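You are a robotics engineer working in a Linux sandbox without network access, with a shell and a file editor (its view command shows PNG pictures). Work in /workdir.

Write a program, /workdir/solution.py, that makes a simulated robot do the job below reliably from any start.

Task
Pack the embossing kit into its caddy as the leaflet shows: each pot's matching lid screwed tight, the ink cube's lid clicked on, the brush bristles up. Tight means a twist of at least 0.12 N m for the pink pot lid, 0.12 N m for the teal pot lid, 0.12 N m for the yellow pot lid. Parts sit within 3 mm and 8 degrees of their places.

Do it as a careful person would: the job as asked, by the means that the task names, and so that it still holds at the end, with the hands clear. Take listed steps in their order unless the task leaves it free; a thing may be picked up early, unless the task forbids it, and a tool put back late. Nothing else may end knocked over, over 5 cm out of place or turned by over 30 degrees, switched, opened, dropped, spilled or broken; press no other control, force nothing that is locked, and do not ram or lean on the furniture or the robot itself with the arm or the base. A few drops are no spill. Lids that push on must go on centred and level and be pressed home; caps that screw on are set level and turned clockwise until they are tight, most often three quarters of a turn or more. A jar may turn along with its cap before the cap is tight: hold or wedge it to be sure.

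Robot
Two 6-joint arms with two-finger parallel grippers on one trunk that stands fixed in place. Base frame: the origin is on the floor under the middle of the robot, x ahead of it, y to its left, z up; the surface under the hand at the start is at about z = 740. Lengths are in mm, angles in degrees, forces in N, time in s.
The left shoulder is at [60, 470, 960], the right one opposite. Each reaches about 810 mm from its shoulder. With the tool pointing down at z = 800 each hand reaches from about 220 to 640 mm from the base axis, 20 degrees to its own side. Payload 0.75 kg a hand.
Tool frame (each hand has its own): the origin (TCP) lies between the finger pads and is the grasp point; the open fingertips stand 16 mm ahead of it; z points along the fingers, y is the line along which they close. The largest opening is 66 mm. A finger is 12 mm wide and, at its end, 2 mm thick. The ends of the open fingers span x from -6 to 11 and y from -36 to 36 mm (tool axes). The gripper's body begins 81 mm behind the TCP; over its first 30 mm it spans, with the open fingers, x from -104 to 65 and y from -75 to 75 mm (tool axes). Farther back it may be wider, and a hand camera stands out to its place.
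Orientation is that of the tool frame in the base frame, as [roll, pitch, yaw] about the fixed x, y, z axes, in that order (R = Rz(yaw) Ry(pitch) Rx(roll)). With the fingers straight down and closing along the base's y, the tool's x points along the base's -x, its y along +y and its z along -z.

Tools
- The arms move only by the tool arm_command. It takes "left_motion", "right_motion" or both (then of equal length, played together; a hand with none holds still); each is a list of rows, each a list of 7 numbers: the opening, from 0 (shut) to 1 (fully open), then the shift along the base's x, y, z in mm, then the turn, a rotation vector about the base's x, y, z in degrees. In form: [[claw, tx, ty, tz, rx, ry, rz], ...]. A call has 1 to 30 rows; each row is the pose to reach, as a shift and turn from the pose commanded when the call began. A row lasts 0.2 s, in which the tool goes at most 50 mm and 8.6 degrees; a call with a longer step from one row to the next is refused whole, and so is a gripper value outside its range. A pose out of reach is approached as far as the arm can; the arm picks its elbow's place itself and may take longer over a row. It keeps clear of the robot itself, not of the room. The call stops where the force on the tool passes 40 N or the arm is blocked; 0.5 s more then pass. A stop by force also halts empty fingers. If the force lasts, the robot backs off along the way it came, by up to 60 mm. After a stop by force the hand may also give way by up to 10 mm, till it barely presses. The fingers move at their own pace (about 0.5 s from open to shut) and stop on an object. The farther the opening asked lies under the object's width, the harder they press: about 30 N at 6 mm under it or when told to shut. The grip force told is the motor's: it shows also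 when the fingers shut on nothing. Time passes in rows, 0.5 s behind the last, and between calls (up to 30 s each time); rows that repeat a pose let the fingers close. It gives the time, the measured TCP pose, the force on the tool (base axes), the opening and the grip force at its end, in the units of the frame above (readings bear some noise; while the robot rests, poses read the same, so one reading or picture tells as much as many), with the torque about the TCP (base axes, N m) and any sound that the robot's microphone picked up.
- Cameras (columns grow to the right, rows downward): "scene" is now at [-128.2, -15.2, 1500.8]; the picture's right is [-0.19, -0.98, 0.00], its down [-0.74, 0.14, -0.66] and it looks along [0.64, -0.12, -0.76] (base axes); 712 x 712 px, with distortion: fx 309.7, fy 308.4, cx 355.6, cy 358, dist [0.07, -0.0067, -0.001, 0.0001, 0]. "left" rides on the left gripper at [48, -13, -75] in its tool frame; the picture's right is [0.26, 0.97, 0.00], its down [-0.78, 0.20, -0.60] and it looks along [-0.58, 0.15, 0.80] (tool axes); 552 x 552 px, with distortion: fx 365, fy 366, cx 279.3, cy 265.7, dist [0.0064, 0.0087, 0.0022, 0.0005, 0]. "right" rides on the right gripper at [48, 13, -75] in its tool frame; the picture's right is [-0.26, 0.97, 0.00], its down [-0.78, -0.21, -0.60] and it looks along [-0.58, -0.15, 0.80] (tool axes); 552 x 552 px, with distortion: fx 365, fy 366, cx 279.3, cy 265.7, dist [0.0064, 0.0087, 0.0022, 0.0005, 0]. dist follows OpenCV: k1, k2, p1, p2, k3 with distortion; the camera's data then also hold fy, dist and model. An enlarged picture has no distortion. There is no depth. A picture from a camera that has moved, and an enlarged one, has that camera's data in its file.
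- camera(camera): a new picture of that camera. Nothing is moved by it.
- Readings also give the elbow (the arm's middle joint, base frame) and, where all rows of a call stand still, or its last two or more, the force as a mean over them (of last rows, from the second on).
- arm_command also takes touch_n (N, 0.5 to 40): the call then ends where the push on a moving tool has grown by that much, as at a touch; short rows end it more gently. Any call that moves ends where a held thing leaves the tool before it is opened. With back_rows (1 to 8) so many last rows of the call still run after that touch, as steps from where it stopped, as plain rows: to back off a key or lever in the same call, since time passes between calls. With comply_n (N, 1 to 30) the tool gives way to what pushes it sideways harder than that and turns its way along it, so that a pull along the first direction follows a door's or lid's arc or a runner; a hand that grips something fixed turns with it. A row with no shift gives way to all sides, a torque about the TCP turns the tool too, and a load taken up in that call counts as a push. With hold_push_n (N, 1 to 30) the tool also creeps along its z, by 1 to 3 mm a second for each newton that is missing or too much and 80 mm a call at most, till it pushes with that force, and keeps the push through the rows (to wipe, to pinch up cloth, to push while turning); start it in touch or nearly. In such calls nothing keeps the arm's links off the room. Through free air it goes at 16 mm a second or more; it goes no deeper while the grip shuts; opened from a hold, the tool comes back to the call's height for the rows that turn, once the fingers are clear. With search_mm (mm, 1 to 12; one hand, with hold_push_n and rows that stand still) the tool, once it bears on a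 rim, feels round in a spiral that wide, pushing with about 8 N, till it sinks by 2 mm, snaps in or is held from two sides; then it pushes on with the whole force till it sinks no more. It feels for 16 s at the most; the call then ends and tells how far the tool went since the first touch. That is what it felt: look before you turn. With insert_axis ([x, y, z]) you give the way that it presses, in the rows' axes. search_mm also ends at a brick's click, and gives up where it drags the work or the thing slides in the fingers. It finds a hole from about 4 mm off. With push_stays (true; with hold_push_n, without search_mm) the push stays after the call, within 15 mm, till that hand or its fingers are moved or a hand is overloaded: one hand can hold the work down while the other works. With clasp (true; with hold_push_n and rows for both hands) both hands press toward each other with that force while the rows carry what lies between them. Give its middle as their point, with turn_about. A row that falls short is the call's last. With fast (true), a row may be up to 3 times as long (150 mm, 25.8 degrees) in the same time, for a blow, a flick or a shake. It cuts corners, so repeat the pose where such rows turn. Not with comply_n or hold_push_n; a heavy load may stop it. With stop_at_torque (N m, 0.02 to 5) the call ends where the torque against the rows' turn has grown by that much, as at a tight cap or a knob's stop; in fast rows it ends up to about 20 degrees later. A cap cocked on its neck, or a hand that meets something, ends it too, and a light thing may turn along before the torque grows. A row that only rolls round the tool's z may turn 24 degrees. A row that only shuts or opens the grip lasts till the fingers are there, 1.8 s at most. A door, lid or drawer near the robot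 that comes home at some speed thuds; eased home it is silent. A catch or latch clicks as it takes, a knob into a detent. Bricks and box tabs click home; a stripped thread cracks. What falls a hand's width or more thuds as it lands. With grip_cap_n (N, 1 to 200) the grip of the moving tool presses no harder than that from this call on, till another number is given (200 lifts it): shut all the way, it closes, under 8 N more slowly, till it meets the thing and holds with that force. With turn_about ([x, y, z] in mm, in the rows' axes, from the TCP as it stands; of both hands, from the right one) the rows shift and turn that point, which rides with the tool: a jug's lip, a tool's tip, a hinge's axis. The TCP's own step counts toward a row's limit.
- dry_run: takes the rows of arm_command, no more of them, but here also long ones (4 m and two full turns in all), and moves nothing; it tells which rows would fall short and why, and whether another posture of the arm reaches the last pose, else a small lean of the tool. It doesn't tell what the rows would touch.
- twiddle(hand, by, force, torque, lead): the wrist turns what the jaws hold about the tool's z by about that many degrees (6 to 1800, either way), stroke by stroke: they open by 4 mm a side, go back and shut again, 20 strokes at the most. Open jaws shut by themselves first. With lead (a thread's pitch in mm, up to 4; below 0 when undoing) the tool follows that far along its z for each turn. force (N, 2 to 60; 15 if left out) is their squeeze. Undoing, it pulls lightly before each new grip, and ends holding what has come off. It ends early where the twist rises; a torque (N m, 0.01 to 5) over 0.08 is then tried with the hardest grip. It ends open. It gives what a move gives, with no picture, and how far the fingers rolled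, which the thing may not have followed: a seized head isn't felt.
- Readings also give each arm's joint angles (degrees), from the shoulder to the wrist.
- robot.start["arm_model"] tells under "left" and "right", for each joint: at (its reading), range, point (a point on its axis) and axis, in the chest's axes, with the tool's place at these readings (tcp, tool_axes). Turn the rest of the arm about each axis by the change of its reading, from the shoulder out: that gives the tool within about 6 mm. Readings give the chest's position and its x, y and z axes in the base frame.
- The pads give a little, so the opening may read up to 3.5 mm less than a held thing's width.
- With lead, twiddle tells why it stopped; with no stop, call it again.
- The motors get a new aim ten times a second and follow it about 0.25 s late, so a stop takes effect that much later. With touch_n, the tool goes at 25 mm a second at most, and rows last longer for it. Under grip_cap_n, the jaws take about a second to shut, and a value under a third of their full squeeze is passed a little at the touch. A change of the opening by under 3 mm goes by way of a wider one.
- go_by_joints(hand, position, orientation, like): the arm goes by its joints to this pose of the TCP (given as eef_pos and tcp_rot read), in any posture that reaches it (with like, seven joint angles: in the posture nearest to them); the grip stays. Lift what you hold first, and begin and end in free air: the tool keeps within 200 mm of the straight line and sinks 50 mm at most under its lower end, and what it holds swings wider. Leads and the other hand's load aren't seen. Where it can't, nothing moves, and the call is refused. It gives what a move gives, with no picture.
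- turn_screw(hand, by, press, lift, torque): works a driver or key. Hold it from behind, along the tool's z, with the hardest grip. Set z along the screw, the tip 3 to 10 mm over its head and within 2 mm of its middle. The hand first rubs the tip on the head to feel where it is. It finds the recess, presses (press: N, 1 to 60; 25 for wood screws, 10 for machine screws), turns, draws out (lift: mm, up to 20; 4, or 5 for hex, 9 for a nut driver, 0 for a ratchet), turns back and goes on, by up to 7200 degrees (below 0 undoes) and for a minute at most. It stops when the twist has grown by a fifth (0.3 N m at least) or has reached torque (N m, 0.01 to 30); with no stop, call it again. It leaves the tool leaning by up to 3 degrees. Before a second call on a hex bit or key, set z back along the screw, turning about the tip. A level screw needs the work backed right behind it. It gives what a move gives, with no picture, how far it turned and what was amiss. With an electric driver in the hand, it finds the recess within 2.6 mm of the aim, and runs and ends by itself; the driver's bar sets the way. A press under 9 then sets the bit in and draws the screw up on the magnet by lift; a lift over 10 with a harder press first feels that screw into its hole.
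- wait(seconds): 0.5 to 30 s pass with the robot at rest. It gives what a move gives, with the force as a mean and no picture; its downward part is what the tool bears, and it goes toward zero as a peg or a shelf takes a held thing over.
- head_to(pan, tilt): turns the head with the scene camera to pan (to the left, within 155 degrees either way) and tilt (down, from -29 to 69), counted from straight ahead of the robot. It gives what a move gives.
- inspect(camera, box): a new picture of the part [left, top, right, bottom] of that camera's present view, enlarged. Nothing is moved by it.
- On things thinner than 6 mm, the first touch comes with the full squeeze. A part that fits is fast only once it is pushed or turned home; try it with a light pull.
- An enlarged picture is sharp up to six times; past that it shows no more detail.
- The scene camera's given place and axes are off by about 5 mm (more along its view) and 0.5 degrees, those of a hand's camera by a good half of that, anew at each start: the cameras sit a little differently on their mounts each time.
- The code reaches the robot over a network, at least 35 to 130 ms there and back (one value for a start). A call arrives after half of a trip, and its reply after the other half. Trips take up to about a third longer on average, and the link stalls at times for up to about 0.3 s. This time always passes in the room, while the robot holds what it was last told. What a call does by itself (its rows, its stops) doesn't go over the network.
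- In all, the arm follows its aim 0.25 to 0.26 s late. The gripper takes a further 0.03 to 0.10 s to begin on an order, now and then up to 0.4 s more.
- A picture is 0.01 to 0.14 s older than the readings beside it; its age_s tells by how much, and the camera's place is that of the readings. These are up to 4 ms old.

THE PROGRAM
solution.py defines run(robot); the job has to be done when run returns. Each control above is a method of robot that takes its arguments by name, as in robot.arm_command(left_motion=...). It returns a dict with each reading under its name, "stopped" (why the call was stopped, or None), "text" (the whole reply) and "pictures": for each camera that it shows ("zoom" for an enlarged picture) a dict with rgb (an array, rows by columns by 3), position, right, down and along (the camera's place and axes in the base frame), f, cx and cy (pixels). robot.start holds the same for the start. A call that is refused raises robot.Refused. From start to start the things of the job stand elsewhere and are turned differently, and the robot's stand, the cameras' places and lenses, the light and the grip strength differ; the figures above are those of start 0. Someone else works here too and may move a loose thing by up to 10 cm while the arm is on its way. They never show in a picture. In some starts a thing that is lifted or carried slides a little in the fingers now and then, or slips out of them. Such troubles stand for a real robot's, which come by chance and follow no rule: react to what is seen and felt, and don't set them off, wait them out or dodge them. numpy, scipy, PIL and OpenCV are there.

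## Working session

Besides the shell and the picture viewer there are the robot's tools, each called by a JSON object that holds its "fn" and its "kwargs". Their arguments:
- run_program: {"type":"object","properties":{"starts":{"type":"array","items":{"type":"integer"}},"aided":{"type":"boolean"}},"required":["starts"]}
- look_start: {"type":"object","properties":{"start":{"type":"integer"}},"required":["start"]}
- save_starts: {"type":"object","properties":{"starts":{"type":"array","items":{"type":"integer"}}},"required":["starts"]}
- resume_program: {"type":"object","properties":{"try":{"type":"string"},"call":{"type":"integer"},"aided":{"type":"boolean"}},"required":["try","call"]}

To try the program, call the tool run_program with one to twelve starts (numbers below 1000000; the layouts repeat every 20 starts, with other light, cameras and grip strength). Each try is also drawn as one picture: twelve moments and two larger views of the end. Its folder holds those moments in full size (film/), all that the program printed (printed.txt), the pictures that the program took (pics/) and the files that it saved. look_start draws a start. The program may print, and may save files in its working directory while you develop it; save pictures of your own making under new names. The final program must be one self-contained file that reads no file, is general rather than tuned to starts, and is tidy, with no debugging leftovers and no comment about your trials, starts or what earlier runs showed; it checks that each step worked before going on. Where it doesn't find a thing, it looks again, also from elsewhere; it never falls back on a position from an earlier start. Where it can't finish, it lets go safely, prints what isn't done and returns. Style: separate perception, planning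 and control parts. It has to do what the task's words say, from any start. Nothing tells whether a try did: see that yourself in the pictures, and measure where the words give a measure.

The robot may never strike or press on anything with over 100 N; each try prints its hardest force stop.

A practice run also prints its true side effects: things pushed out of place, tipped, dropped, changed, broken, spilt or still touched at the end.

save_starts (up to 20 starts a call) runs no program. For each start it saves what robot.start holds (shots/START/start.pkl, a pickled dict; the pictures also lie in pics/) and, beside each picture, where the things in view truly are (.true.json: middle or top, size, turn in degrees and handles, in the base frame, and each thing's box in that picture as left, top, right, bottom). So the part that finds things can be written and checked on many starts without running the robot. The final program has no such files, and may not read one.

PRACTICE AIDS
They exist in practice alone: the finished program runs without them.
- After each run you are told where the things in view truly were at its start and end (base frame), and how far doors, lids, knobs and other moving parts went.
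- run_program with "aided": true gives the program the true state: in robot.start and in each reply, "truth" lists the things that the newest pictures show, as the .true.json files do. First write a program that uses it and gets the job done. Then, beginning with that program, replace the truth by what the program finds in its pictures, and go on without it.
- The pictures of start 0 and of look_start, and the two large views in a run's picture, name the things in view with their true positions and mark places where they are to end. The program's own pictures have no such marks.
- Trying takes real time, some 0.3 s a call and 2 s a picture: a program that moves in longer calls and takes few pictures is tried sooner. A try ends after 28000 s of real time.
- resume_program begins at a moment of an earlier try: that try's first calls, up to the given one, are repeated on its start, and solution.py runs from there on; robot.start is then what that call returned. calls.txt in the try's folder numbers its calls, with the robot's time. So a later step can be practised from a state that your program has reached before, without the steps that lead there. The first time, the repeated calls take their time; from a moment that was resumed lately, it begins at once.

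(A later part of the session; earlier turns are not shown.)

```bash
cd /workdir && ls && cat x/e8.py && cat xx.sh && cat build.py
```

```text
an1.py
build.py
cadba.py
cadfit.py
cadfits.pkl
cadfits2.pkl
cls.py
dev.py
dims.py
ed.py
finfit.py
fr.py
fr2.py
fr3.py
fr4.py
intr.py
intr2.py
kin.py
kinfit.py
kp.py
lg.sh
mont.py
old
ov.py
pics
qs.py
rec.py
rect.py
replay.py
runs
shots
sm.sh
solution.py
src
start0
steps_all.pkl
t1.py
t10.py
t2.py
t3.py
t4.py
t5.py
t6.py
t7.py
t8.py
t9.py
tl.py
truth_all.txt
v
x
x13.py
xarm.py
xlib.py
xx.sh
REL0={'pink lid':230,'teal lid':110,'yellow lid':152}
def xrun(job):
    for lid in job.world.lids:
        stroke=min((s for r in job.hand_of for s in r.firm_strokes(lid)),key=lambda s:s.cost); hand=job.hand_of[stroke.reach]
        for h in job.hands:
            if h is not hand: h.park()
        for f in (14,16,18,26,26,28):
            hand.look_at_lid(lid,stroke); l0=tru(lid)[1]
            try: r=hand.turn_lid(lid,stroke.tools,f,stop_at_torque=TIGHT)
            except Setback as e: r=str(e)[:70]; hand.recover()
            log(f'XX {lid.name} {show(stroke)} {f} N lid {(l0-tru(lid)[1]+20)%360-20:.0f} rel {360+(tru(lid.under)[1]-tru(lid)[1]-REL0[lid.name])%360:.0f} tilt {tru(lid)[2]} cad {tru(job.world.caddy)[0]} {r}')
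Job.run=xrun
#!/bin/bash
grep -E "XX|Error|Setback" runs/$1*/log.txt | sed -E 's/^\[ *([0-9]+) +[0-9.]+\] */\1 /; s/  +/ /g; s/\[ /[/g; s/XX//; s/\.( |\])/\1/g; s/ \]/]/g'
"""build.py final | dev [steps=N] [resume=TRY:CALL] [extra=file]"""
import sys,glob,base64
s=''.join(open(f).read() for f in sorted(glob.glob('src/*.py')))
if sys.argv[1]=='dev':
    s+=open('dev.py').read()
    for a in sys.argv[2:]:
        k,v=a.split('=')
        if k=='steps': s+=f'G.stop_steps={v}\n'
        if k=='resume':
            t,c=v.split(':'); s+=f'G.resume={base64.b64encode(open(f"runs/{t}/state_{c}.pkl","rb").read())!r}\n'
        if k=='extra': s+=open(v).read()
compile(s,'solution.py','exec'); open('solution.py','w').write(s); print(len(s.splitlines()),'lines')
```

```bash
cd /workdir && cat src/i_job.py
```

```text
# ---------------------------------------------------------------- control: what a hand does

LIFT = 24
TIGHT = 0.125       # N m
THREAD = 450        # degrees that run a lid down its thread
LIGHTLY, FIRMLY = 11, 22        # N on a lid, to run it down and to tighten it
TIPS_APART = 32     # the opening with which both fingertips bear on a lid


def is_run_down(lid):
    """Whether a screw lid has been seen to sink along its thread, and no further in its last quarter turn."""
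    earlier = [height for turned, height in lid.heights.items() if THREAD <= turned <= lid.turned - 90]
    now = lid.heights.get(lid.turned)
    return bool(earlier and now) and lid.heights[0] - now > 2.3 and earlier[-1] - now < 0.4


class Hand:
    """Takes, sets down and fastens parts, guided by its own camera."""

    def __init__(self, robot, world, side):
        self.world, self.arm = world, Arm(robot, side)
        self.camera, self.reach = HandCamera(robot, world, self.arm.model), Reach(world, self.arm.model)
        self.load = self.origin = None
        self.calibrated = False

    def go(self, joints):
        arm, berth = self.arm, BERTH if self.calibrated else 35
        if not arm.anchored:
            arm.anchor()
        arm.travel(self.reach.path(arm.joints, joints, max(arm.gap, arm.opening), self.load, berth))

    def park(self):
        self.arm.opening = OPENING
        if np.abs(self.arm.joints - self.reach.parked).max() > 8:
            self.go(self.reach.parked)

    def look(self):
        """Take a picture, and see in it how the load lies in the fingers by now."""
        self.camera.look(self.arm.gap)
        if self.load:
            self.check_grip(self.load.part)
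            self.load = self.load._replace(grasp=self.camera.grasp_on(self.load), cost=0.0)

    def grips(self, part):
        return -5 < self.arm.gap - part.width < 2.5

    def check_grip(self, part):
        if not self.grips(part):
            raise Setback(f"the {part.name} is not between the fingers")

    def calibrate(self):
        """Look at the caddy in several postures, to learn how the readings differ from the truth."""
        self.camera.sightings, seen = [], 0
        for joints in itertools.islice(self.reach.lookouts(self.world.caddy.frame[:3, 3], 280), 12):
            self.go(joints)
            self.look()
            seen += self.camera.calibrate()
            if seen == 6:
                break
        if seen < 4 or np.abs(self.camera.misses()).max() > 12:
            raise Setback(f"the {self.arm.side} hand's views of the caddy don't agree")
        self.calibrated = True

    def inspect(self, thing, tool, point):
        """Measure a thing from nearby, with the hand turned as it will be there."""
        self.go(self.reach.viewpoint(tool, point, self.arm.gap, self.load))
        self.look()
        self.camera.measure(thing, self.load)

    def posture(self, hold, frame, give, near=None):
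        cost, tool = self.reach.posture(hold, frame, give * 1.3, near)
        if cost == np.inf:
            raise Setback(f"the hand has no room at the {hold.part.name}")
        return tool

    def come_down(self, goal, spot, opening):
        """Bring the fingers down to a pose, minding a spot between them; tells that spot in the tool frame."""
        arm, point = self.arm, apply(inverse(goal), spot)
        arm.opening = opening
        self.go(self.reach.joints(raised(goal, 14)))
        arm.home_in(goal, point, 0.8)
        if arm.lower(goal, point) > 4:
            raise Setback("the fingers meet something on their way down")
        return point

    def let_go(self, part):
        self.load = None
        self.arm.relax()
        if self.arm.opening == 0:
            self.arm.grip(part.width + SLACK)
        self.arm.glide(PADS, way_up(self.arm.tool) * 20, 6)

    def pick(self, hold):
        part, arm, expected = hold.part, self.arm, hold.part.frame
        goal = self.posture(hold, part.frame, TAKING)
        self.inspect(part, goal, apply(part.frame, part.grip))
        if self.world.sits(part) or lean(inverse(expected) @ part.frame) > 15:
            raise Setback(f"the {part.name} does not lie as it seemed")
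        self.come_down(self.posture(hold, part.frame, TAKING, goal), apply(part.frame, part.grip), part.width + SLACK)
        arm.grip(0)
        self.check_grip(part)
        self.load = hold._replace(grasp=inverse(squared_up(inverse(arm.tool) @ part.frame, part)))
        self.origin = self.reach.joints(nudged(arm.tool, Z * LIFT))
        part.frame, part.turned, part.heights = None, 0, {}
        arm.glide(PADS, Z * LIFT, 5)
        self.look()

    def hover(self, rest, goal, height):
        """Hold the load above a pose, however it has slid in the fingers; tells the tool's pose down there."""
        for _ in range(4):
            grasp = self.load.grasp
            goal = self.posture(self.load, rest, LEAVING, goal)
            self.go(self.reach.joints(raised(goal, height)))
            self.look()
            if np.linalg.norm(step_between(grasp, self.load.grasp)) < 3:
                return goal @ inverse(grasp) @ self.load.grasp
        raise Setback(f"the {self.load.part.name} keeps sliding in the fingers")

    def put(self, rest=None):
        """Set the load down in a pose, or else in its place, which is measured first."""
        world, arm, part = self.world, self.arm, self.load.part
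        goal = self.posture(self.load, world.place_of(part) if rest is None else rest, LEAVING)
        if rest is None:
            self.inspect(part.under or world.caddy, goal, apply(world.place_of(part), part.foot + Z * part.entry))
            rest = part.under.frame @ pose(part.place - part.under.place) if part.under else world.place_of(part)
        goal = self.hover(rest, goal, part.entry + 10)
        foot = apply(inverse(self.load.grasp), part.foot)
        arm.lower(goal, foot, part.entry + 5)
        arm.home_in(goal, foot, 0.4)
        arm.clicked = False
        for radius in (2, 3.5, 5, None):
            if arm.lower(goal, foot) < min(part.entry - 3, 5):
                break
            if radius is None:
                raise Setback(f"the {part.name} does not go in")
            arm.rub(goal, foot, radius)
        if part.under:
            arm.press(foot, 4)
            part.fastened = arm.clicked and not part.round
        part.frame = rest
        self.let_go(part)

    def put_back(self):
        """Set a load down where it was taken from."""
        if self.load:
            self.go(self.origin)
            self.arm.glide(PADS, -Z * (LIFT - 2), 4)
            self.let_go(self.load.part)

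    def click_on(self, hold):
        """Press the ink cube's lid home with the fingertips."""
        lid, arm = hold.part, self.arm
        goal = self.posture(hold, lid.frame, 0)
        self.inspect(lid, goal, lid.frame[:3, 3])
        arm.clicked = False
        tips = self.come_down(self.posture(hold, lid.frame, 0, goal), apply(lid.frame, -lid.foot), TIPS_APART)
        arm.press(tips, 14)
        lid.fastened = arm.clicked
        self.let_go(lid)
        if not lid.fastened:
            raise Setback(f"the {lid.name} has not clicked")

    def look_at_lid(self, lid, stroke):
        self.arm.opening = OPENING
        self.inspect(lid, stroke.tools[0], lid.frame[:3, 3])

    def turn_lid(self, lid, tools, force, **options):
        """Turn a screw lid with the fingertips pressed on its top; tells whether a torque has stopped it."""
        tools = on_lid(lid, tools)
        tips = self.come_down(tools[0], lid.frame[:3, 3] - lid.foot, TIPS_APART)
        path = np.array([self.reach.joints(tool) for tool in tools])
        stopped = self.arm.twist(tips, force, path - path[0] + self.arm.joints, **options)
        self.let_go(lid)
        return stopped

    def run_down(self, lid, stroke):
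        """Turn a screw lid until it sinks no further."""
        limit = lid.turned + THREAD + 180
        while lid.turned < limit:
            self.look_at_lid(lid, stroke)
            lid.heights[lid.turned] = lid.frame[2, 3]
            if is_run_down(lid):
                return
            tools = stroke.tools[:max(THREAD - lid.turned, 90) // STRIDE + 1]
            self.turn_lid(lid, tools, LIGHTLY)
            lid.turned += STRIDE * (len(tools) - 1)
        raise Setback(f"the {lid.name} does not run down its thread")

    def tighten(self, lid, stroke):
        """Screw a lid tight. The pressure on it wedges the pot against the floor of its well.

        Pot and fingers then slip only beyond the twist that is asked for. Where the joints' friction hides
        that twist, three full strokes therefore stand for it.
        """
        for options in ({}, *[{"stop_at_torque": TIGHT}] * 2):
            self.look_at_lid(lid, stroke)
            if self.turn_lid(lid, stroke.tools, FIRMLY, **options):
                break
        lid.fastened = True

    def recover(self):
        """Get clear of whatever the hand is at, keeping a load that is still well held."""
        arm = self.arm
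        if self.load and not self.grips(self.load.part):
            self.load = None
        if self.reach.room([arm.tool], self.reach.balls(arm.gap, self.load)).min() < BERTH:
            arm.relax()
            if not self.load and arm.opening == 0:
                arm.grip(min(arm.gap + SLACK, OPENING))
            arm.glide(PADS, way_up(arm.tool) * 25, 6)


# ---------------------------------------------------------------- control: the job

class Job:
    """Packs part after part, in the leaflet's order, with a new look at the table before each step."""

    MOST_STEPS = 12     # for one part

    def __init__(self, robot):
        self.robot, self.world = robot, World()
        self.head = HeadCamera(robot, self.world)
        self.hands = [Hand(robot, self.world, side) for side in ("left", "right")]
        self.hand_of = {hand.reach: hand for hand in self.hands}
        self.steps = Counter()

    def undone(self):
        return [part for part in self.world.parts if not self.world.sits(part) or part.under and not part.fastened]

    def next_part(self):
        undone = self.undone()
        return next((part for part in undone
                     if self.steps[part] < self.MOST_STEPS and part.under not in undone and not part.fastened), None)

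    def take_stock(self):
        for hand in self.hands:
            hand.park()
        if self.world.board.frame is None:
            self.head.look_round()
        self.head.survey()

    def hunt(self, part):
        """Look for a part with the hands' cameras, from all round the board."""
        for x, y in grid((0, 170, -170), (0, 250, -250, 450, -450)):
            point = self.world.board.frame[:3, 3] + [x, y, 0]
            hand, other = self.hands[::1 if point[1] > 0 else -1]
            for joints in itertools.islice(hand.reach.lookouts(point, 350), 1):
                other.park()
                hand.go(joints)
                hand.look()
                part.frame = find(self.world, hand.camera.clear_view(), part)
                if part.frame is not None:
                    return hand.park()
        self.steps[part] += self.MOST_STEPS // 2
        raise Setback(f"the {part.name} is nowhere to be seen")

    def carry(self, part):
        """Bring a part to its place, or to a spot from where the next move can."""
        holds = usable(all_holds(part, self.hand_of), part.frame, TAKING)
        if not holds:
            raise Setback(f"no hand can get at the {part.name}")
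        hold, rest = route(self.world, self.hand_of, holds)
        hand = self.hand_of[hold.reach]
        hand.pick(hold)
        hand.put(rest)

    def carry_on(self, hand):
        """Try again to set down a load; after two tries it is put aside, to be gripped afresh."""
        self.steps[hand] += 1
        if self.steps[hand] > 4:
            return hand.put_back()
        hand.go(hand.origin)
        self.head.find_caddy(self.head.look_closely())
        hand.look()
        hand.put(route(self.world, self.hand_of, [hand.load], self.steps[hand] <= 2)[1])

    def fasten(self, lid):
        if lid.round:
            plan, act = (Reach.firm_strokes, Hand.tighten) if is_run_down(lid) else (Reach.long_strokes, Hand.run_down)
            strokes = [stroke for reach in self.hand_of for stroke in plan(reach, lid)]
            for stroke in sorted(strokes, key=lambda stroke: stroke.cost):
                return act(self.hand_of[stroke.reach], lid, stroke)
        else:
            holds = [Hold(lid, reach, touch_at(lid, pitch)) for reach in self.hand_of for pitch in range(-50, 60, 10)]
            for hold in usable(holds, lid.frame, 0):
                return self.hand_of[hold.reach].click_on(hold)
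        raise Setback(f"no hand can fasten the {lid.name}")

    def step(self):
        """Do the next thing there is to do; tells whether there was one."""
        for hand in self.hands:
            hand.recover()
            if hand.load:
                self.carry_on(hand)
                return True
            self.steps[hand] = 0
        self.take_stock()
        for hand in self.hands:
            if not hand.calibrated:
                hand.calibrate()
                return True
        part = self.next_part()
        if part:
            self.steps[part] += 1
            if part.frame is None:
                self.hunt(part)
            if not self.world.sits(part):
                self.carry(part)
            elif part.under:
                self.fasten(part)
        return part is not None

    def attempt(self, action):
        """What an action tells; True after a setback."""
        try:
            return action()
        except (Setback, self.robot.Refused) as setback:
            print(f"Setback: {setback}")
            return True

    def run(self):
        for _ in range(self.MOST_STEPS * len(self.world.parts)):
            if not self.attempt(self.step):
                break
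        for hand in self.hands:
            for action in (hand.recover, hand.put_back, hand.park):
                self.attempt(action)
        undone = ", ".join(part.name for part in self.undone())
        print(f"Not done: {undone}." if undone else "The kit is packed.")


def run(robot):
    Job(robot).run()
```

{"fn": "resume_program", "kwargs": {"try": "031_start59", "call": 842, "aided": true}}

```text
start 59: the program ran to its end; ended at 1801 s after 256 calls; force stops 0; side effects: none; picture: runs/043_start59/film.png
truly, at the start (base frame, mm): kit caddy middle [527.0, -69.0, 760.0], turned -87.0 degrees; pink powder pot middle [410.0, -51.0, 773.0], turned 33.0 degrees; teal powder pot middle [435.0, 172.0, 773.0], turned -91.0 degrees; yellow powder pot middle [589.0, 118.0, 773.0], turned 114.0 degrees; mini ink cube middle [374.0, 40.0, 763.0], turned -114.0 degrees; dusting brush middle [526.0, -384.0, 803.0], turned 93.0 degrees; pink pot lid middle [388.0, -258.0, 755.0], turned 42.0 degrees; teal pot lid middle [590.0, -242.0, 755.0], turned -175.0 degrees; yellow pot lid middle [654.0, -330.0, 755.0], turned -104.0 degrees; ink cube lid middle [460.0, -249.0, 755.0], turned 102.0 degrees; brush stand middle [526.0, -384.0, 760.0], turned -87.0 degrees; embossing kit project board middle [495.0, -70.0, 744.0], turned -87.0 degrees
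truly, at the end (base frame, mm): kit caddy middle [521.0, -68.0, 760.0], turned -88.0 degrees; pink powder pot middle [550.0, 2.0, 780.0], turned -95.0 degrees; teal powder pot middle [551.0, -68.0, 780.0], turned 160.0 degrees; yellow powder pot middle [554.0, -138.0, 780.0], turned -100.0 degrees; mini ink cube middle [373.0, 40.0, 763.0], turned -114.0 degrees; dusting brush middle [525.0, -384.0, 803.0], turned 93.0 degrees; pink pot lid middle [550.0, 2.0, 801.0], turned -55.0 degrees; teal pot lid middle [551.0, -68.0, 801.0], turned -39.0 degrees; yellow pot lid middle [554.0, -138.0, 801.0], turned 18.0 degrees; ink cube lid middle [459.0, -249.0, 755.0], turned 102.0 degrees; embossing kit project board middle [494.0, -70.0, 744.0], turned -87.0 degrees; embossing kit leaflet middle [809.0, -160.0, 873.0], turned -85.0 degrees; brush stand middle [525.0, -384.0, 760.0], turned -87.0 degrees
calls 256 clock 1801.1 cpu 3
```

```bash
cd /workdir && cat src/a_base.py src/b_kin.py src/h_arm.py
```

```text
"""Pack the embossing kit into its caddy."""
import contextlib
import copy
import itertools
import re
from collections import Counter
from typing import NamedTuple

import numpy as np
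import cv2
from scipy.optimize import least_squares
from scipy.spatial.transform import Rotation

X, Y, Z = np.eye(3)
COMPASS = np.array([[np.cos(angle), np.sin(angle)] for angle in np.arange(16) * np.pi / 8])


class Setback(Exception):
    """A step went wrong; the job goes on with a new look at the table."""


def unit(v):
    v = np.asarray(v, float)
    return v / (np.linalg.norm(v, axis=-1, keepdims=True) + 1e-12)


def grid(*ranges):
    return np.array([*itertools.product(*ranges)], float)


def turn(vector):
    """Rotation matrix of a rotation vector in degrees."""
    return cv2.Rodrigues(np.radians(np.asarray(vector, float)))[0]


def turn_of(matrix):
    return Rotation.from_matrix(matrix[:3, :3]).as_rotvec(degrees=True)


def pose(position=(0, 0, 0), rotation=np.eye(3)):
    result = np.eye(4)
    result[:3, :3], result[:3, 3] = rotation, position
    return result


def inverse(frame):
    return pose(-frame[:3, :3].T @ frame[:3, 3], frame[:3, :3].T)


def apply(frame, points):
    return np.asarray(points, float) @ frame[:3, :3].T + frame[:3, 3]


def nudged(frame, step):
    """The frame shifted by step[:3] and turned about its own origin by step[3:], in outer axes."""
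    step = np.r_[step, np.zeros(6 - len(step))]
    return pose(frame[:3, 3] + step[:3], turn(step[3:]) @ frame[:3, :3])


def step_between(start, goal):
    """The step for which nudged(start, step) is the goal."""
    return np.r_[goal[:3, 3] - start[:3, 3], turn_of(goal[:3, :3] @ start[:3, :3].T)]


def about(point, vector):
    """The motion that turns about a point."""
    return pose(point, turn(vector)) @ pose(-point)


def lean(frame):
    """The angle between a frame's z axis and the vertical."""
    return np.degrees(np.arccos(np.clip(frame[2, 2], -1, 1)))


# ---------------------------------------------------------------- kinematics

FLANGE = np.array([[0.0, 0, 1], [0, 1, 0], [-1, 0, 0]])     # tool axes when the arm points straight ahead


class Chain:
    """An arm with a spherical wrist. Angles count the same way round for both arms."""

    def __init__(self, model, chest):
        points = np.array(model["point"]) + chest
        self.shoulder = points[1]
        upper = points[3] - points[1]
        self.upper = np.linalg.norm(upper)
        self.fore = np.linalg.norm(points[5] - points[3])
        self.hand = np.linalg.norm(np.array(model["tcp"]) + chest - points[5])
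        outward = np.cross(model["axis"][1], Z)
        self.crook = np.degrees(np.arctan2(upper @ outward, upper[2])) - model["at"][1]

    def links(self, q):
        """The joints' axes, a point on each, and the tool's pose."""
        rotation, axes = np.eye(3), []
        for axis, angle in zip((Z, Y, Y, X, Y, X), q - np.array([0, 0, 90, 0, 0, 0])):
            axes.append(rotation @ axis)
            rotation = rotation @ turn(axis * angle)
        elbow = self.shoulder + turn(axes[1] * (q[1] + self.crook)) @ Z * self.upper
        wrist = elbow + axes[3] * self.fore
        points = [self.shoulder, self.shoulder, elbow, wrist, wrist, wrist]
        return np.array(axes), np.array(points), pose(wrist + axes[5] * self.hand, rotation @ FLANGE)

    def forward(self, q):
        return self.links(q)[2]

    def solve(self, frame, reserve=0.2):
        """Joint angles for a tool pose, with the elbow up, the wrist bent down and some reach in reserve."""
        x, y, z = frame[:3, 3] - frame[:3, 2] * self.hand - self.shoulder
        span = np.clip(np.linalg.norm([x, y, z]), 50, self.upper + self.fore - reserve)
        at_shoulder = np.arccos((self.upper ** 2 + span ** 2 - self.fore ** 2) / (2 * self.upper * span))
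        at_wrist = np.arccos((self.fore ** 2 + span ** 2 - self.upper ** 2) / (2 * self.fore * span))
        rise = np.arctan2(z, np.hypot(x, y))
        waist, lift, pitch = np.degrees([np.arctan2(y, x), np.pi / 2 - rise - at_shoulder, at_wrist - rise])
        lift -= self.crook
        rest = (turn(Z * waist) @ turn(Y * pitch)).T @ frame[:3, :3] @ FLANGE.T
        wrist = [np.arctan2(rest[1, 0], -rest[2, 0]), np.arccos(np.clip(rest[0, 0], -1, 1)),
                 np.arctan2(rest[0, 1], rest[0, 2])]
        return np.r_[waist, lift, pitch - lift + 90, np.degrees(wrist)]

    def slopes(self, q, point):
        """Shift of a point of the tool and turn of the tool per degree of each joint."""
        axes, points, tool = self.links(q)
        return np.r_[np.radians(np.cross(axes, apply(tool, point) - points)).T, axes.T]


def pose_read(reply, side):
    rotation = Rotation.from_euler("xyz", reply[f"{side}_tcp_rot"], degrees=True)
    return pose(reply[f"{side}_eef_pos"], rotation.as_matrix())


def pose_of_camera(picture):
    axes = np.array([picture["right"], picture["down"], picture["along"]]).T
    return pose(picture["position"], Rotation.from_matrix(axes).as_matrix())


class ArmModel:
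    """Where tool and hand camera truly are at given joint readings."""

    ERROR_SIZES = np.array([1.2, 0.7, 0.7, 3, 3, 4] + [12, 12, 3] + [3] * 3 + [0.4] * 3)

    def __init__(self, start, side):
        self.side = side
        self.chain = Chain(start["arm_model"][side], np.array(start["chest position"]))
        self.mount = inverse(pose_read(start, side)) @ pose_of_camera(start["pictures"][side])
        self.errors = np.zeros(15)      # of the joints' zeros, the shoulder's place and the camera's mount

    def tool(self, q):
        return nudged(self.chain.forward(q + self.errors[:6]), self.errors[6:9])

    def camera(self, q):
        return self.tool(q) @ nudged(self.mount, self.errors[9:])

    def joints(self, tool):
        return self.chain.solve(nudged(tool, -self.errors[6:9]), 4) - self.errors[:6]

    def joints_for_shift(self, q, point, shift, joints, facing=None):
        """Joint angles that shift a point of the tool with some joints only, turning the tool least."""
        q, weights = q.copy(), np.array([10, 10, 10, 1, 1, 3])
        place = apply(self.tool(q), point) + shift
        facing = self.tool(q) if facing is None else facing
        for _ in range(3):
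            miss = np.r_[place - apply(self.tool(q), point), step_between(self.tool(q), facing)[3:]]
            slopes = self.chain.slopes(q + self.errors[:6], point)[:, joints]
            q[joints] += np.linalg.lstsq(slopes * weights[:, None], miss * weights, rcond=None)[0]
        return q


# ---------------------------------------------------------------- control: one arm

# Of the joints in N m per radian. Those beyond the shoulder count as stiffer, since its friction spares them load.
STIFFNESS = np.array([43, 265, 300, 120, 100, 20])
WRIST, SHOULDER_AND_WRIST = [3, 4, 5], [1, 3, 4, 5]


class Arm:
    """Moves one arm along joint paths, allowing for the lag of its soft joints."""

    def __init__(self, robot, side):
        self.robot, self.side, self.reply = robot, side, robot.start
        self.model = ArmModel(robot.start, side)
        self.opening = OPENING
        self.command, self.anchored = self.joints, False
        self.clicked = False

    def reading(self, name):
        return np.array(self.reply[f"{self.side}_{name}"])

    @property
    def joints(self):
        return self.model.chain.solve(pose_read(self.reply, self.side))

    @property
    def tool(self):
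        return self.model.tool(self.joints)

    @property
    def gap(self):
        return float(self.reading("finger_gap"))

    def lag(self, q, way):
        """By how much the command leads each joint while that moves the given way, or rests."""
        reach = np.linalg.norm((self.model.chain.links(q)[1][3] - self.model.chain.shoulder)[:2])
        up = np.array([0.1, -0.45, -0.1, 0.08, 0.05, 0.1])
        down = np.array([-0.1, -0.0044 * reach, -0.65, -0.08, -0.05, -0.1])
        return (up + down + np.sign(way) * (up - down)) / 2

    def yielding(self, q, point):
        """By how much the command leads each joint per newton with which a point of the tool presses down."""
        return np.degrees(-np.degrees(self.model.chain.slopes(q, point)[2]) / 1000 / STIFFNESS)

    def anchor(self):
        """Make the commanded pose known again, by commanding the present one outright."""
        self.command = self.joints + self.lag(self.joints, 0)
        goal = self.model.chain.forward(self.command)
        with contextlib.suppress(self.robot.Refused):
            self.reply = self.robot.go_by_joints(
                hand=self.side, position=goal[:3, 3].tolist(), like=self.reading("joint angles").tolist(),
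                orientation=Rotation.from_matrix(goal[:3, :3]).as_euler("xyz", degrees=True).tolist())

    def send(self, steps, **options):
        rows = [[min(self.opening / OPENING, 1.0), *map(float, step)] for step in steps]
        self.reply = self.robot.arm_command(**{f"{self.side}_motion": rows}, **options)
        self.clicked |= bool(re.search("heard.*(snap|click)", self.reply["text"]))
        if self.reply["stopped"] or "out of reach" in self.reply["text"]:
            raise Setback(self.reply["stopped"] or f"the {self.side} arm fell short")

    def play(self, commands, rest=1, **options):
        """Command these joint angles one after the other."""
        if not self.anchored:
            self.anchor()
        aims = [self.model.chain.forward(self.command)]
        for command in commands:
            step = step_between(aims[-1], self.model.chain.forward(command))
            count = int(max(np.linalg.norm(step[:3]) / 48, np.linalg.norm(step[3:]) / 8.3)) + 1
            aims += [nudged(aims[-1], step * (i + 1) / count) for i in range(count)]
        aims += aims[-1:] * rest
        self.anchored = False
        for first in range(0, len(aims) - 1, 30):
            self.send([step_between(aims[first], aim) for aim in aims[first + 1:first + 31]], **options)
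        self.command, self.anchored = [self.command, *commands][-1], True

    def follow(self, path, rest=1):
        """Move along joint angles."""
        start = last = self.joints
        resting = np.abs(path - start).max(0) < 0.01
        lag, commands = np.where(resting | (not self.anchored), self.lag(start, 0), self.command - start), []
        for q in path:
            way = q - last
            moving, wanted = np.abs(way) > 0.05, self.lag(q, way)
            lag = np.where(moving & ((np.abs(q - start) > 1.5) | ((wanted - lag) * way > 0)), wanted, lag)
            last = np.where(moving, q, last)
            commands.append(q + lag)
        self.play(commands, rest)

    def travel(self, path):
        """Move along joint angles at an even pace, easing in and out, and come to rest."""
        tools = [self.model.tool(q) for q in path]
        steps = np.array([step_between(a, b) for a, b in zip(tools, tools[1:])])
        rows = np.maximum(np.linalg.norm(steps[:, :3], axis=1) / 22, np.linalg.norm(steps[:, 3:], axis=1) / 5)
        rows = np.r_[0, np.cumsum(rows + 1e-6)]
        marks = rows[-1] * np.sin(np.linspace(0, np.pi / 2, int(rows[-1]) + 5)[1:]) ** 2
        self.follow(np.array([np.interp(marks, rows, angles) for angles in path.T]).T, rest=2)
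        if np.abs(self.joints - path[-1]).max() > 4:
            self.anchored = False
            raise Setback(f"the {self.side} arm has not arrived")

    def glide(self, point, shift, pace, joints=SHOULDER_AND_WRIST, facing=None):
        """Shift a point of the tool a short way, leaving the joints that stick most at rest."""
        start = self.joints
        goal = self.model.joints_for_shift(start, point, shift, joints, facing)
        self.follow(np.linspace(start, goal, int(np.linalg.norm(shift) / pace) + 2)[1:])

    def miss(self, goal, point):
        """How far a point of the tool is beside the line through its goal, and how far above that goal."""
        miss = apply(self.tool, point) - apply(goal, point)
        height = miss @ way_up(goal)
        return miss - height * way_up(goal), height

    def home_in(self, goal, point, tolerance):
        """Bring a point of the tool onto the line through its goal, with the wrist alone."""
        way, swing = way_up(goal), goal[:3, 2]
        for tolerance in np.geomspace(tolerance, 2, 8):
            aside = self.miss(goal, point)[0]
            if np.linalg.norm(aside) < tolerance:
                return
            self.glide(point, way * (aside @ swing) / (way @ swing) - aside, 10, WRIST, goal)
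        raise Setback(f"the {self.side} hand does not get to its place")

    def lower(self, goal, point, height=0.0):
        """Let a point of the tool gently down to some height above its goal; tells at which height it ends."""
        softness = -self.model.chain.slopes(self.joints, point)[2] @ self.yielding(self.joints, point)
        (aside, now), stalls = self.miss(goal, point), 0
        while now > height + 0.7 and stalls < 2:
            step, before = min(np.clip(3.5 * softness, 2.5, 5), now - height), now
            self.glide(point, -aside - step * way_up(goal), 4, facing=goal)
            aside, now = self.miss(goal, point)
            stalls = stalls + 1 if before - now < 0.2 * step + 0.2 else 0
        return now

    def grip(self, opening):
        self.opening = opening
        self.play([], rest=4)

    def press(self, point, force, path=None, **options):
        """Press down with a point of the tool by leading the soft joints, where they are or along a path."""
        path = [self.joints] if path is None else path
        commands = [q + self.lag(q, path[-1] - path[0] + 4) + force * self.yielding(q, point) for q in path]
        rows = int(np.abs(commands[0] - self.command).max() / 0.8)
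        self.play([*np.linspace(self.command, commands[0], 2 + rows)[1:-1], *commands], rest=2, **options)

    def twist(self, point, force, path, **options):
        """Press along a path and ease off again; tells whether a torque has stopped the turn."""
        self.press(point, force, path[:1])
        try:
            self.press(point, force, path, **options)
        except Setback as stop:
            if "torque" not in str(stop):
                raise
        stopped = not self.anchored
        self.press(point, 0, [min(path, key=lambda q: np.linalg.norm(q - self.joints))])
        return stopped

    def relax(self):
        """Stop pressing, and stay."""
        self.follow([self.joints])

    def rub(self, goal, point, radius):
        """Lead a point of the tool round its goal while pressing lightly, so that a load finds its way in."""
        start, aside = self.joints, self.miss(goal, point)[0]
        shifts = [np.r_[radius * bearing, 0] - aside for bearing in (np.zeros(2), *COMPASS, np.zeros(2))]
        self.press(point, 3, [self.model.joints_for_shift(start, point, shift, WRIST, goal) for shift in shifts])
```

```bash
cd /workdir && cat src/g_plan.py
```

```text
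# ---------------------------------------------------------------- planning

# Joint ranges that keep clear of the stops, the stretched elbow and the straight wrist.
LOWEST, HIGHEST = np.array([-170, -60, 27, -100, 19, -168]), np.array([170, 68, 150, 100, 120, 168])
DOWNWARD = np.diag([-1.0, 1, -1])
MOST_TILT = 62
SLACK = 13          # how much wider than a part the fingers open
BERTH = 10          # the room that is kept on the way
STRIDE = 6          # degrees from one pose of a stroke to the next


class Hold(NamedTuple):
    """A way to hold a part: with which arm, and the tool's pose in the part's frame."""
    part: Part
    reach: "Reach"
    grasp: np.ndarray
    cost: float = 0.0

    @property
    def cage(self):
        return apply(inverse(self.grasp), self.part.cage)


class Stroke(NamedTuple):
    """A way to turn a lid: with which arm, and through which poses relative to the lid's centre."""
    reach: "Reach"
    tools: list
    cost: float


def grasp_at(part, pitch):
    """The tool's pose in a part's frame when it holds the part at a slant."""
    slant = np.radians(pitch)
    tip = np.array([PADS[0] + 3 * np.clip(2 * np.sin(slant), -1, 1), 0, FINGERTIP])
    pinch = tip - part.bite * np.array([np.sin(slant), 0, max(abs(np.cos(slant)), 0.75)])
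    return pose(part.grip, turn(-Y * pitch) @ DOWNWARD) @ pose(-pinch)


def touch_at(lid, pitch, yaw=0):
    """The tool's pose in a lid's frame when both fingertips bear on its top at a slant."""
    tip = np.array([np.interp(pitch, [-1, 0, 1], [-1.6, 0, 8.4]), 0, FINGERTIP])
    return pose(-lid.foot, turn(Z * yaw) @ turn(-Y * pitch) @ DOWNWARD) @ pose(-tip)


def on_lid(lid, tools):
    return [nudged(tool, lid.frame[:3, 3]) for tool in tools]


def way_up(tool):
    """The steepest direction in which the open fingers slide off what is between them."""
    return unit(Z - tool[2, 1] * tool[:3, 1])


def raised(tool, height):
    return nudged(tool, way_up(tool) * height)


class Reach:
    """What one arm can get at, and by which way."""

    def __init__(self, world, model):
        self.world, self.model = world, model
        self.parked = model.joints(pose(model.chain.shoulder + [200, 0, 60], DOWNWARD))

    def balls(self, gap, load=None):
        """Centres and radii of balls that cover the hand, in the tool frame."""
        balls = [(*corner, 0.8 + length / 15) for length in (0, 10, 22, 35, 50, 70) for side in (1, -1)
                 for corner in finger_corners(gap, side, length)[4:]]
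        balls += [(x, y, -101, 30) for x in (-15, 15) for y in (-55, 0, 55)]
        balls += [(52, self.model.mount[1, 3], -82, 24), (-82, 0, -105, 38), (-50, 0, -125, 33),
                  (0, 0, -140, 53), (0, 0, -200, 53)]
        return np.array(balls + ([(*point, 2) for point in load.cage[::6]] if load else []))

    def room(self, tools, balls, *ignored):
        """The free distance round each ball at each pose of the tool."""
        return self.world.distance([apply(tool, balls[:, :3]) for tool in tools], *ignored) - balls[:, 3]

    def strain(self, tool):
        """How awkward a pose of the tool is for the arm; infinite if it can't be taken."""
        tilt = 180 - lean(tool)
        if tilt > MOST_TILT:
            return np.inf
        q = self.model.joints(tool)
        margins = np.minimum(q - LOWEST, HIGHEST - q)
        if margins.min() < 0:
            return np.inf
        return (tilt / 45) ** 2 + 1.5 * np.exp(-margins / [5, 2, 6, 8, 7, 8]).sum() + np.sum((q[[3, 5]] / 250) ** 2)

    def postures(self, tools, part, give):
        """The cost of each pose at a part, and that pose raised by up to so much until the hand is clear."""
        balls, rises = self.balls(part.width + SLACK), np.arange(0, give + 0.1, 0.75)
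        for tool in tools:
            cost = self.strain(tool)
            if cost < np.inf:
                room = self.room([raised(tool, rise) for rise in (*rises, give + 4, 25)], balls, part)
                clear = room[:-2].min(1) > 0
                rise = rises[np.argmax(clear)]
                cost += rise / 6 + np.exp(-room[-2:].min() / 2.5) if clear.any() else np.inf
                tool = raised(tool, rise)
            yield cost, tool

    def posture(self, hold, frame, give, near=None):
        """The cost and the tool's pose of the best way to hold a part in a pose, preferably near another."""
        options = self.postures([frame @ like @ hold.grasp for like in hold.part.likes], hold.part, give)
        if near is not None:
            options = [(cost + np.linalg.norm(step_between(near, tool)[3:]) / 15, tool) for cost, tool in options]
        return min(options, key=lambda option: option[0])

    def joints(self, tool):
        return np.clip(self.model.joints(tool), LOWEST - 3, HIGHEST + 1)

    def path(self, start, goal, gap, load=None, berth=BERTH):
        """Joint angles that lead up, across and down again, no higher than is needed."""
        ends, balls = [self.model.tool(start), self.model.tool(goal)], self.balls(gap, load)
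        for level in min(end[2, 3] for end in ends) + np.arange(0, 330, 12):
            up, down = ([q, *(self.joints(raised(end, rise)) for rise in np.arange(level - end[2, 3], 0.1, -12)[::-1])]
                        for q, end in zip((start, goal), ends))
            across = np.linspace(up[-1], down[-1], int(np.abs((down[-1] - up[-1]) / [1, 1, 2, 3, 3, 6]).max()) + 2)
            if self.room(map(self.model.tool, across), balls).min() > berth:
                return np.array([*up, *across, *down[::-1]])
        raise Setback(f"the {self.model.side} hand has no free way")

    def viewpoint(self, tool, point, gap, load=None):
        """Joint angles at which the hand, turned as in a pose, sees a point past its fingers and its load."""
        ahead, distance = (20, 110) if load else (2, 55)
        for more in range(0, 150, 10):
            q = self.joints(pose(point, tool[:3, :3]) @ pose([-ahead, 0, -distance - more]))
            if self.room([self.model.tool(q)], self.balls(gap, load)).min() > BERTH + 4:
                return q
        raise Setback(f"the {self.model.side} hand has no place to look from")

    def lookouts(self, point, distance):
        """Joint angles from which the camera sees a point, each as unlike those before it as can be."""
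        aiming = pose(-Z * distance, turn(-X * 14)) @ inverse(self.model.mount)
        tools = [pose(point, turn(Z * bearing) @ turn(Y * slant) @ DOWNWARD @ turn(Z * roll)) @ aiming
                 for bearing, slant, roll in grid(range(0, 360, 30), (5, 25, 45), range(0, 360, 30))]
        tools = sorted((tool for tool in tools if self.strain(tool) < 2), key=self.strain)
        rooms = self.room(tools, self.balls(OPENING)).min(1) if tools else []
        options = np.array([self.joints(tool) for tool, room in zip(tools, rooms) if room > 45])
        unlike = np.full(len(options), np.inf)
        for _ in options:
            q = options[np.argmax(unlike)]
            unlike = np.minimum(unlike, np.linalg.norm((options - q) * [2, 2, 1, 1, 1, 0.6], axis=1))
            yield q

    def long_strokes(self, lid):
        """For each slant of the hand, its longest clockwise turn on a lid."""
        for pitch in range(-40, 60, 10):
            tools = [touch_at(lid, pitch, -yaw) for yaw in range(0, 360, STRIDE)]
            costs = np.array([cost for cost, _ in self.postures(on_lid(lid, tools), lid, 0)])
            joints = np.array([self.model.joints(tool) for tool in on_lid(lid, tools)])
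            steps = np.roll(joints, -1, 0) - joints
            # The shoulder must not rise in such a stroke: its friction would upset the pressure on the lid.
            smooth = (costs + np.roll(costs, -1) < np.inf) & (np.abs(steps).max(1) < 18) & (steps[:, 1] > -0.2)
            runs = [np.argmin(np.roll(smooth, -first)) for first in range(len(tools))]
            strides = min(max(runs) - 1, 45)
            chosen = (np.argmax(runs) + (max(runs) - strides) // 2 + np.arange(strides + 1)) % len(tools)
            if strides > 2:
                cost = 1.2 * abs(pitch) + 5 * np.median(costs[chosen]) - min(strides * STRIDE, 100)
                yield Stroke(self, [tools[i] for i in chosen], cost)

    def firm_strokes(self, lid):
        """Short turns in which the hand swings upright about the line from the shoulder to the lid.

        That levers the arm up against the friction of its joints, which about doubles the pressure on the lid.
        """
        x, y, z = unit(lid.frame[:3, 3] - self.model.chain.shoulder)
        bearing, yaws = np.degrees(np.arctan2(y, x)), np.arange(36, -1, -STRIDE)
        along = np.hypot(x, y) * np.cos(np.radians(yaws))
        for slant in range(15, 45, 5):
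            sines = np.minimum(np.sin(np.radians(slant) - np.arcsin(z)) / np.hypot(along, z), 1)
            pitches = np.degrees(np.arcsin(sines) + np.arctan2(z, along))
            tools = [touch_at(lid, pitch, bearing + yaw) for yaw, pitch in zip(yaws, pitches)]
            cost = max(cost for cost, _ in self.postures(on_lid(lid, tools), lid, 0))
            stretch = max(58 - self.model.joints(on_lid(lid, tools)[0])[2], 0)
            if cost < np.inf:
                yield Stroke(self, tools, cost + stretch / 10 + abs(slant - 20) / 25)


TAKING, LEAVING = 3, 6      # how far above its best height a part may be gripped, and let go


def all_holds(part, reaches):
    return [Hold(part, reach, grasp_at(part, pitch), min(((pitch - part.pitch) / (25 if part.pitch else 90)) ** 2, 3))
            for reach in reaches for pitch in range(-180, 180, 10)]


def usable(holds, frame, give):
    """Those holds that also work with the part in this pose, the cheapest first."""
    holds = [hold._replace(cost=hold.cost + hold.reach.posture(hold, frame, give)[0]) for hold in holds]
    return sorted((hold for hold in holds if hold.cost < np.inf), key=lambda hold: hold.cost)


def free_spots(world, part, reaches, count):
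    """Bare spots of the board that lie well for some arms."""
    spots = apply(world.board.frame, grid(range(-110, 111, 20), range(-320, 321, 20), [world.board.height / 2]))
    room = world.distance(spots + Z * 10, world.board, part, table=False)
    span = np.array([np.linalg.norm((spots - reach.model.chain.shoulder)[:, :2], axis=1) for reach in reaches])
    merit = np.where(room > part.radius + 12, room - np.abs(span - 480).max(0) / 3, -np.inf)
    for _ in range(count):
        best = spots[np.argmax(merit)]
        if merit.max() > -np.inf:
            yield best
        merit[np.linalg.norm(spots - best, axis=1) < 50] = -np.inf


def route(world, reaches, holds, direct=True):
    """The best of some holds, and where to set the part down on its way; None if it goes straight to its place."""
    part, place = holds[0].part, world.place_of(holds[0].part)
    moves = [(hold.cost, hold, None) for hold in usable(holds, place, LEAVING)[:1] if direct]
    if moves and moves[0][0] < 4:
        return moves[0][1:]
    onward = usable(all_holds(part, reaches), place, LEAVING)
    spots = [*free_spots(world, part, [holds[0].reach, onward[0].reach], 5)] if onward else []
    upright = [part.resting(spot, turn(Z * yaw)) for spot in spots for yaw in range(0, 1 if part.round else 90, 30)]
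    lying = [part.resting(spot, turn(Z * yaw) @ turn(Y * 90)) for spot in spots[:3] for yaw in range(0, 360, 30)]
    if part is world.brush:
        upright = world.sockets(part)[1:]
    for rests in (upright, lying):
        for rest in rests:
            for arrival in usable(holds, rest, LEAVING)[:1]:
                moves += [(arrival.cost + hold.cost + 2, arrival, rest) for hold in usable(onward, rest, TAKING)[:1]]
        if moves:
            return min(moves, key=lambda move: move[0])[1:]
        onward += [hold for rest in upright[:2] for hold in usable(all_holds(part, reaches), rest, LEAVING)]
    raise Setback(f"the {part.name} can't be brought to its place")
```

```bash
cd /workdir && ./xx.sh 043
```

```text
16  pink lid Stroke(left pitch -35 angle 36) 14 N lid 9 rel 440 tilt 0 cad [522 -68 760] False
29  pink lid Stroke(left pitch -35 angle 36) 16 N lid 10 rel 441 tilt 0 cad [522 -68 760] False
43  pink lid Stroke(left pitch -35 angle 36) 18 N lid 8 rel 442 tilt 0 cad [522 -68 760] False
58  pink lid Stroke(left pitch -35 angle 36) 26 N lid 14 rel 450 tilt 0 cad [522 -68 760] False
74  pink lid Stroke(left pitch -35 angle 36) 26 N lid 7 rel 450 tilt 0 cad [522 -68 760] False
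86  pink lid Stroke(left pitch -35 angle 36) 28 N lid 11 rel 450 tilt 0 cad [522 -68 760] False
101  teal lid Stroke(right pitch -25 angle 36) 14 N lid 9 rel 441 tilt 0 cad [522 -68 760] False
117  teal lid Stroke(right pitch -25 angle 36) 16 N lid 15 rel 441 tilt 0 cad [522 -68 760] False
131  teal lid Stroke(right pitch -25 angle 36) 18 N lid 27 rel 443 tilt 0 cad [522 -68 760] False
144  teal lid Stroke(right pitch -25 angle 36) 26 N lid 35 rel 450 tilt 0 cad [522 -68 760] False
157  teal lid Stroke(right pitch -25 angle 36) 26 N lid 20 rel 449 tilt 0 cad [521 -68 760] False
172  teal lid Stroke(right pitch -25 angle 36) 28 N lid 32 rel 450 tilt 0 cad [521 -68 760] False
185  yellow lid Stroke(right pitch -20 angle 36) 14 N lid 22 rel 444 tilt 0 cad [521 -68 760] False
200  yellow lid Stroke(right pitch -20 angle 36) 16 N lid 10 rel 443 tilt 0 cad [521 -68 760] False
216  yellow lid Stroke(right pitch -20 angle 36) 18 N lid 10 rel 444 tilt 0 cad [521 -68 760] False
230  yellow lid Stroke(right pitch -20 angle 36) 26 N lid 31 rel 450 tilt 0 cad [521 -68 760] False
243  yellow lid Stroke(right pitch -20 angle 36) 26 N lid 28 rel 450 tilt 0 cad [521 -68 760] False
256  yellow lid Stroke(right pitch -20 angle 36) 28 N lid 32 rel 450 tilt 0 cad [521 -68 760] False
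```

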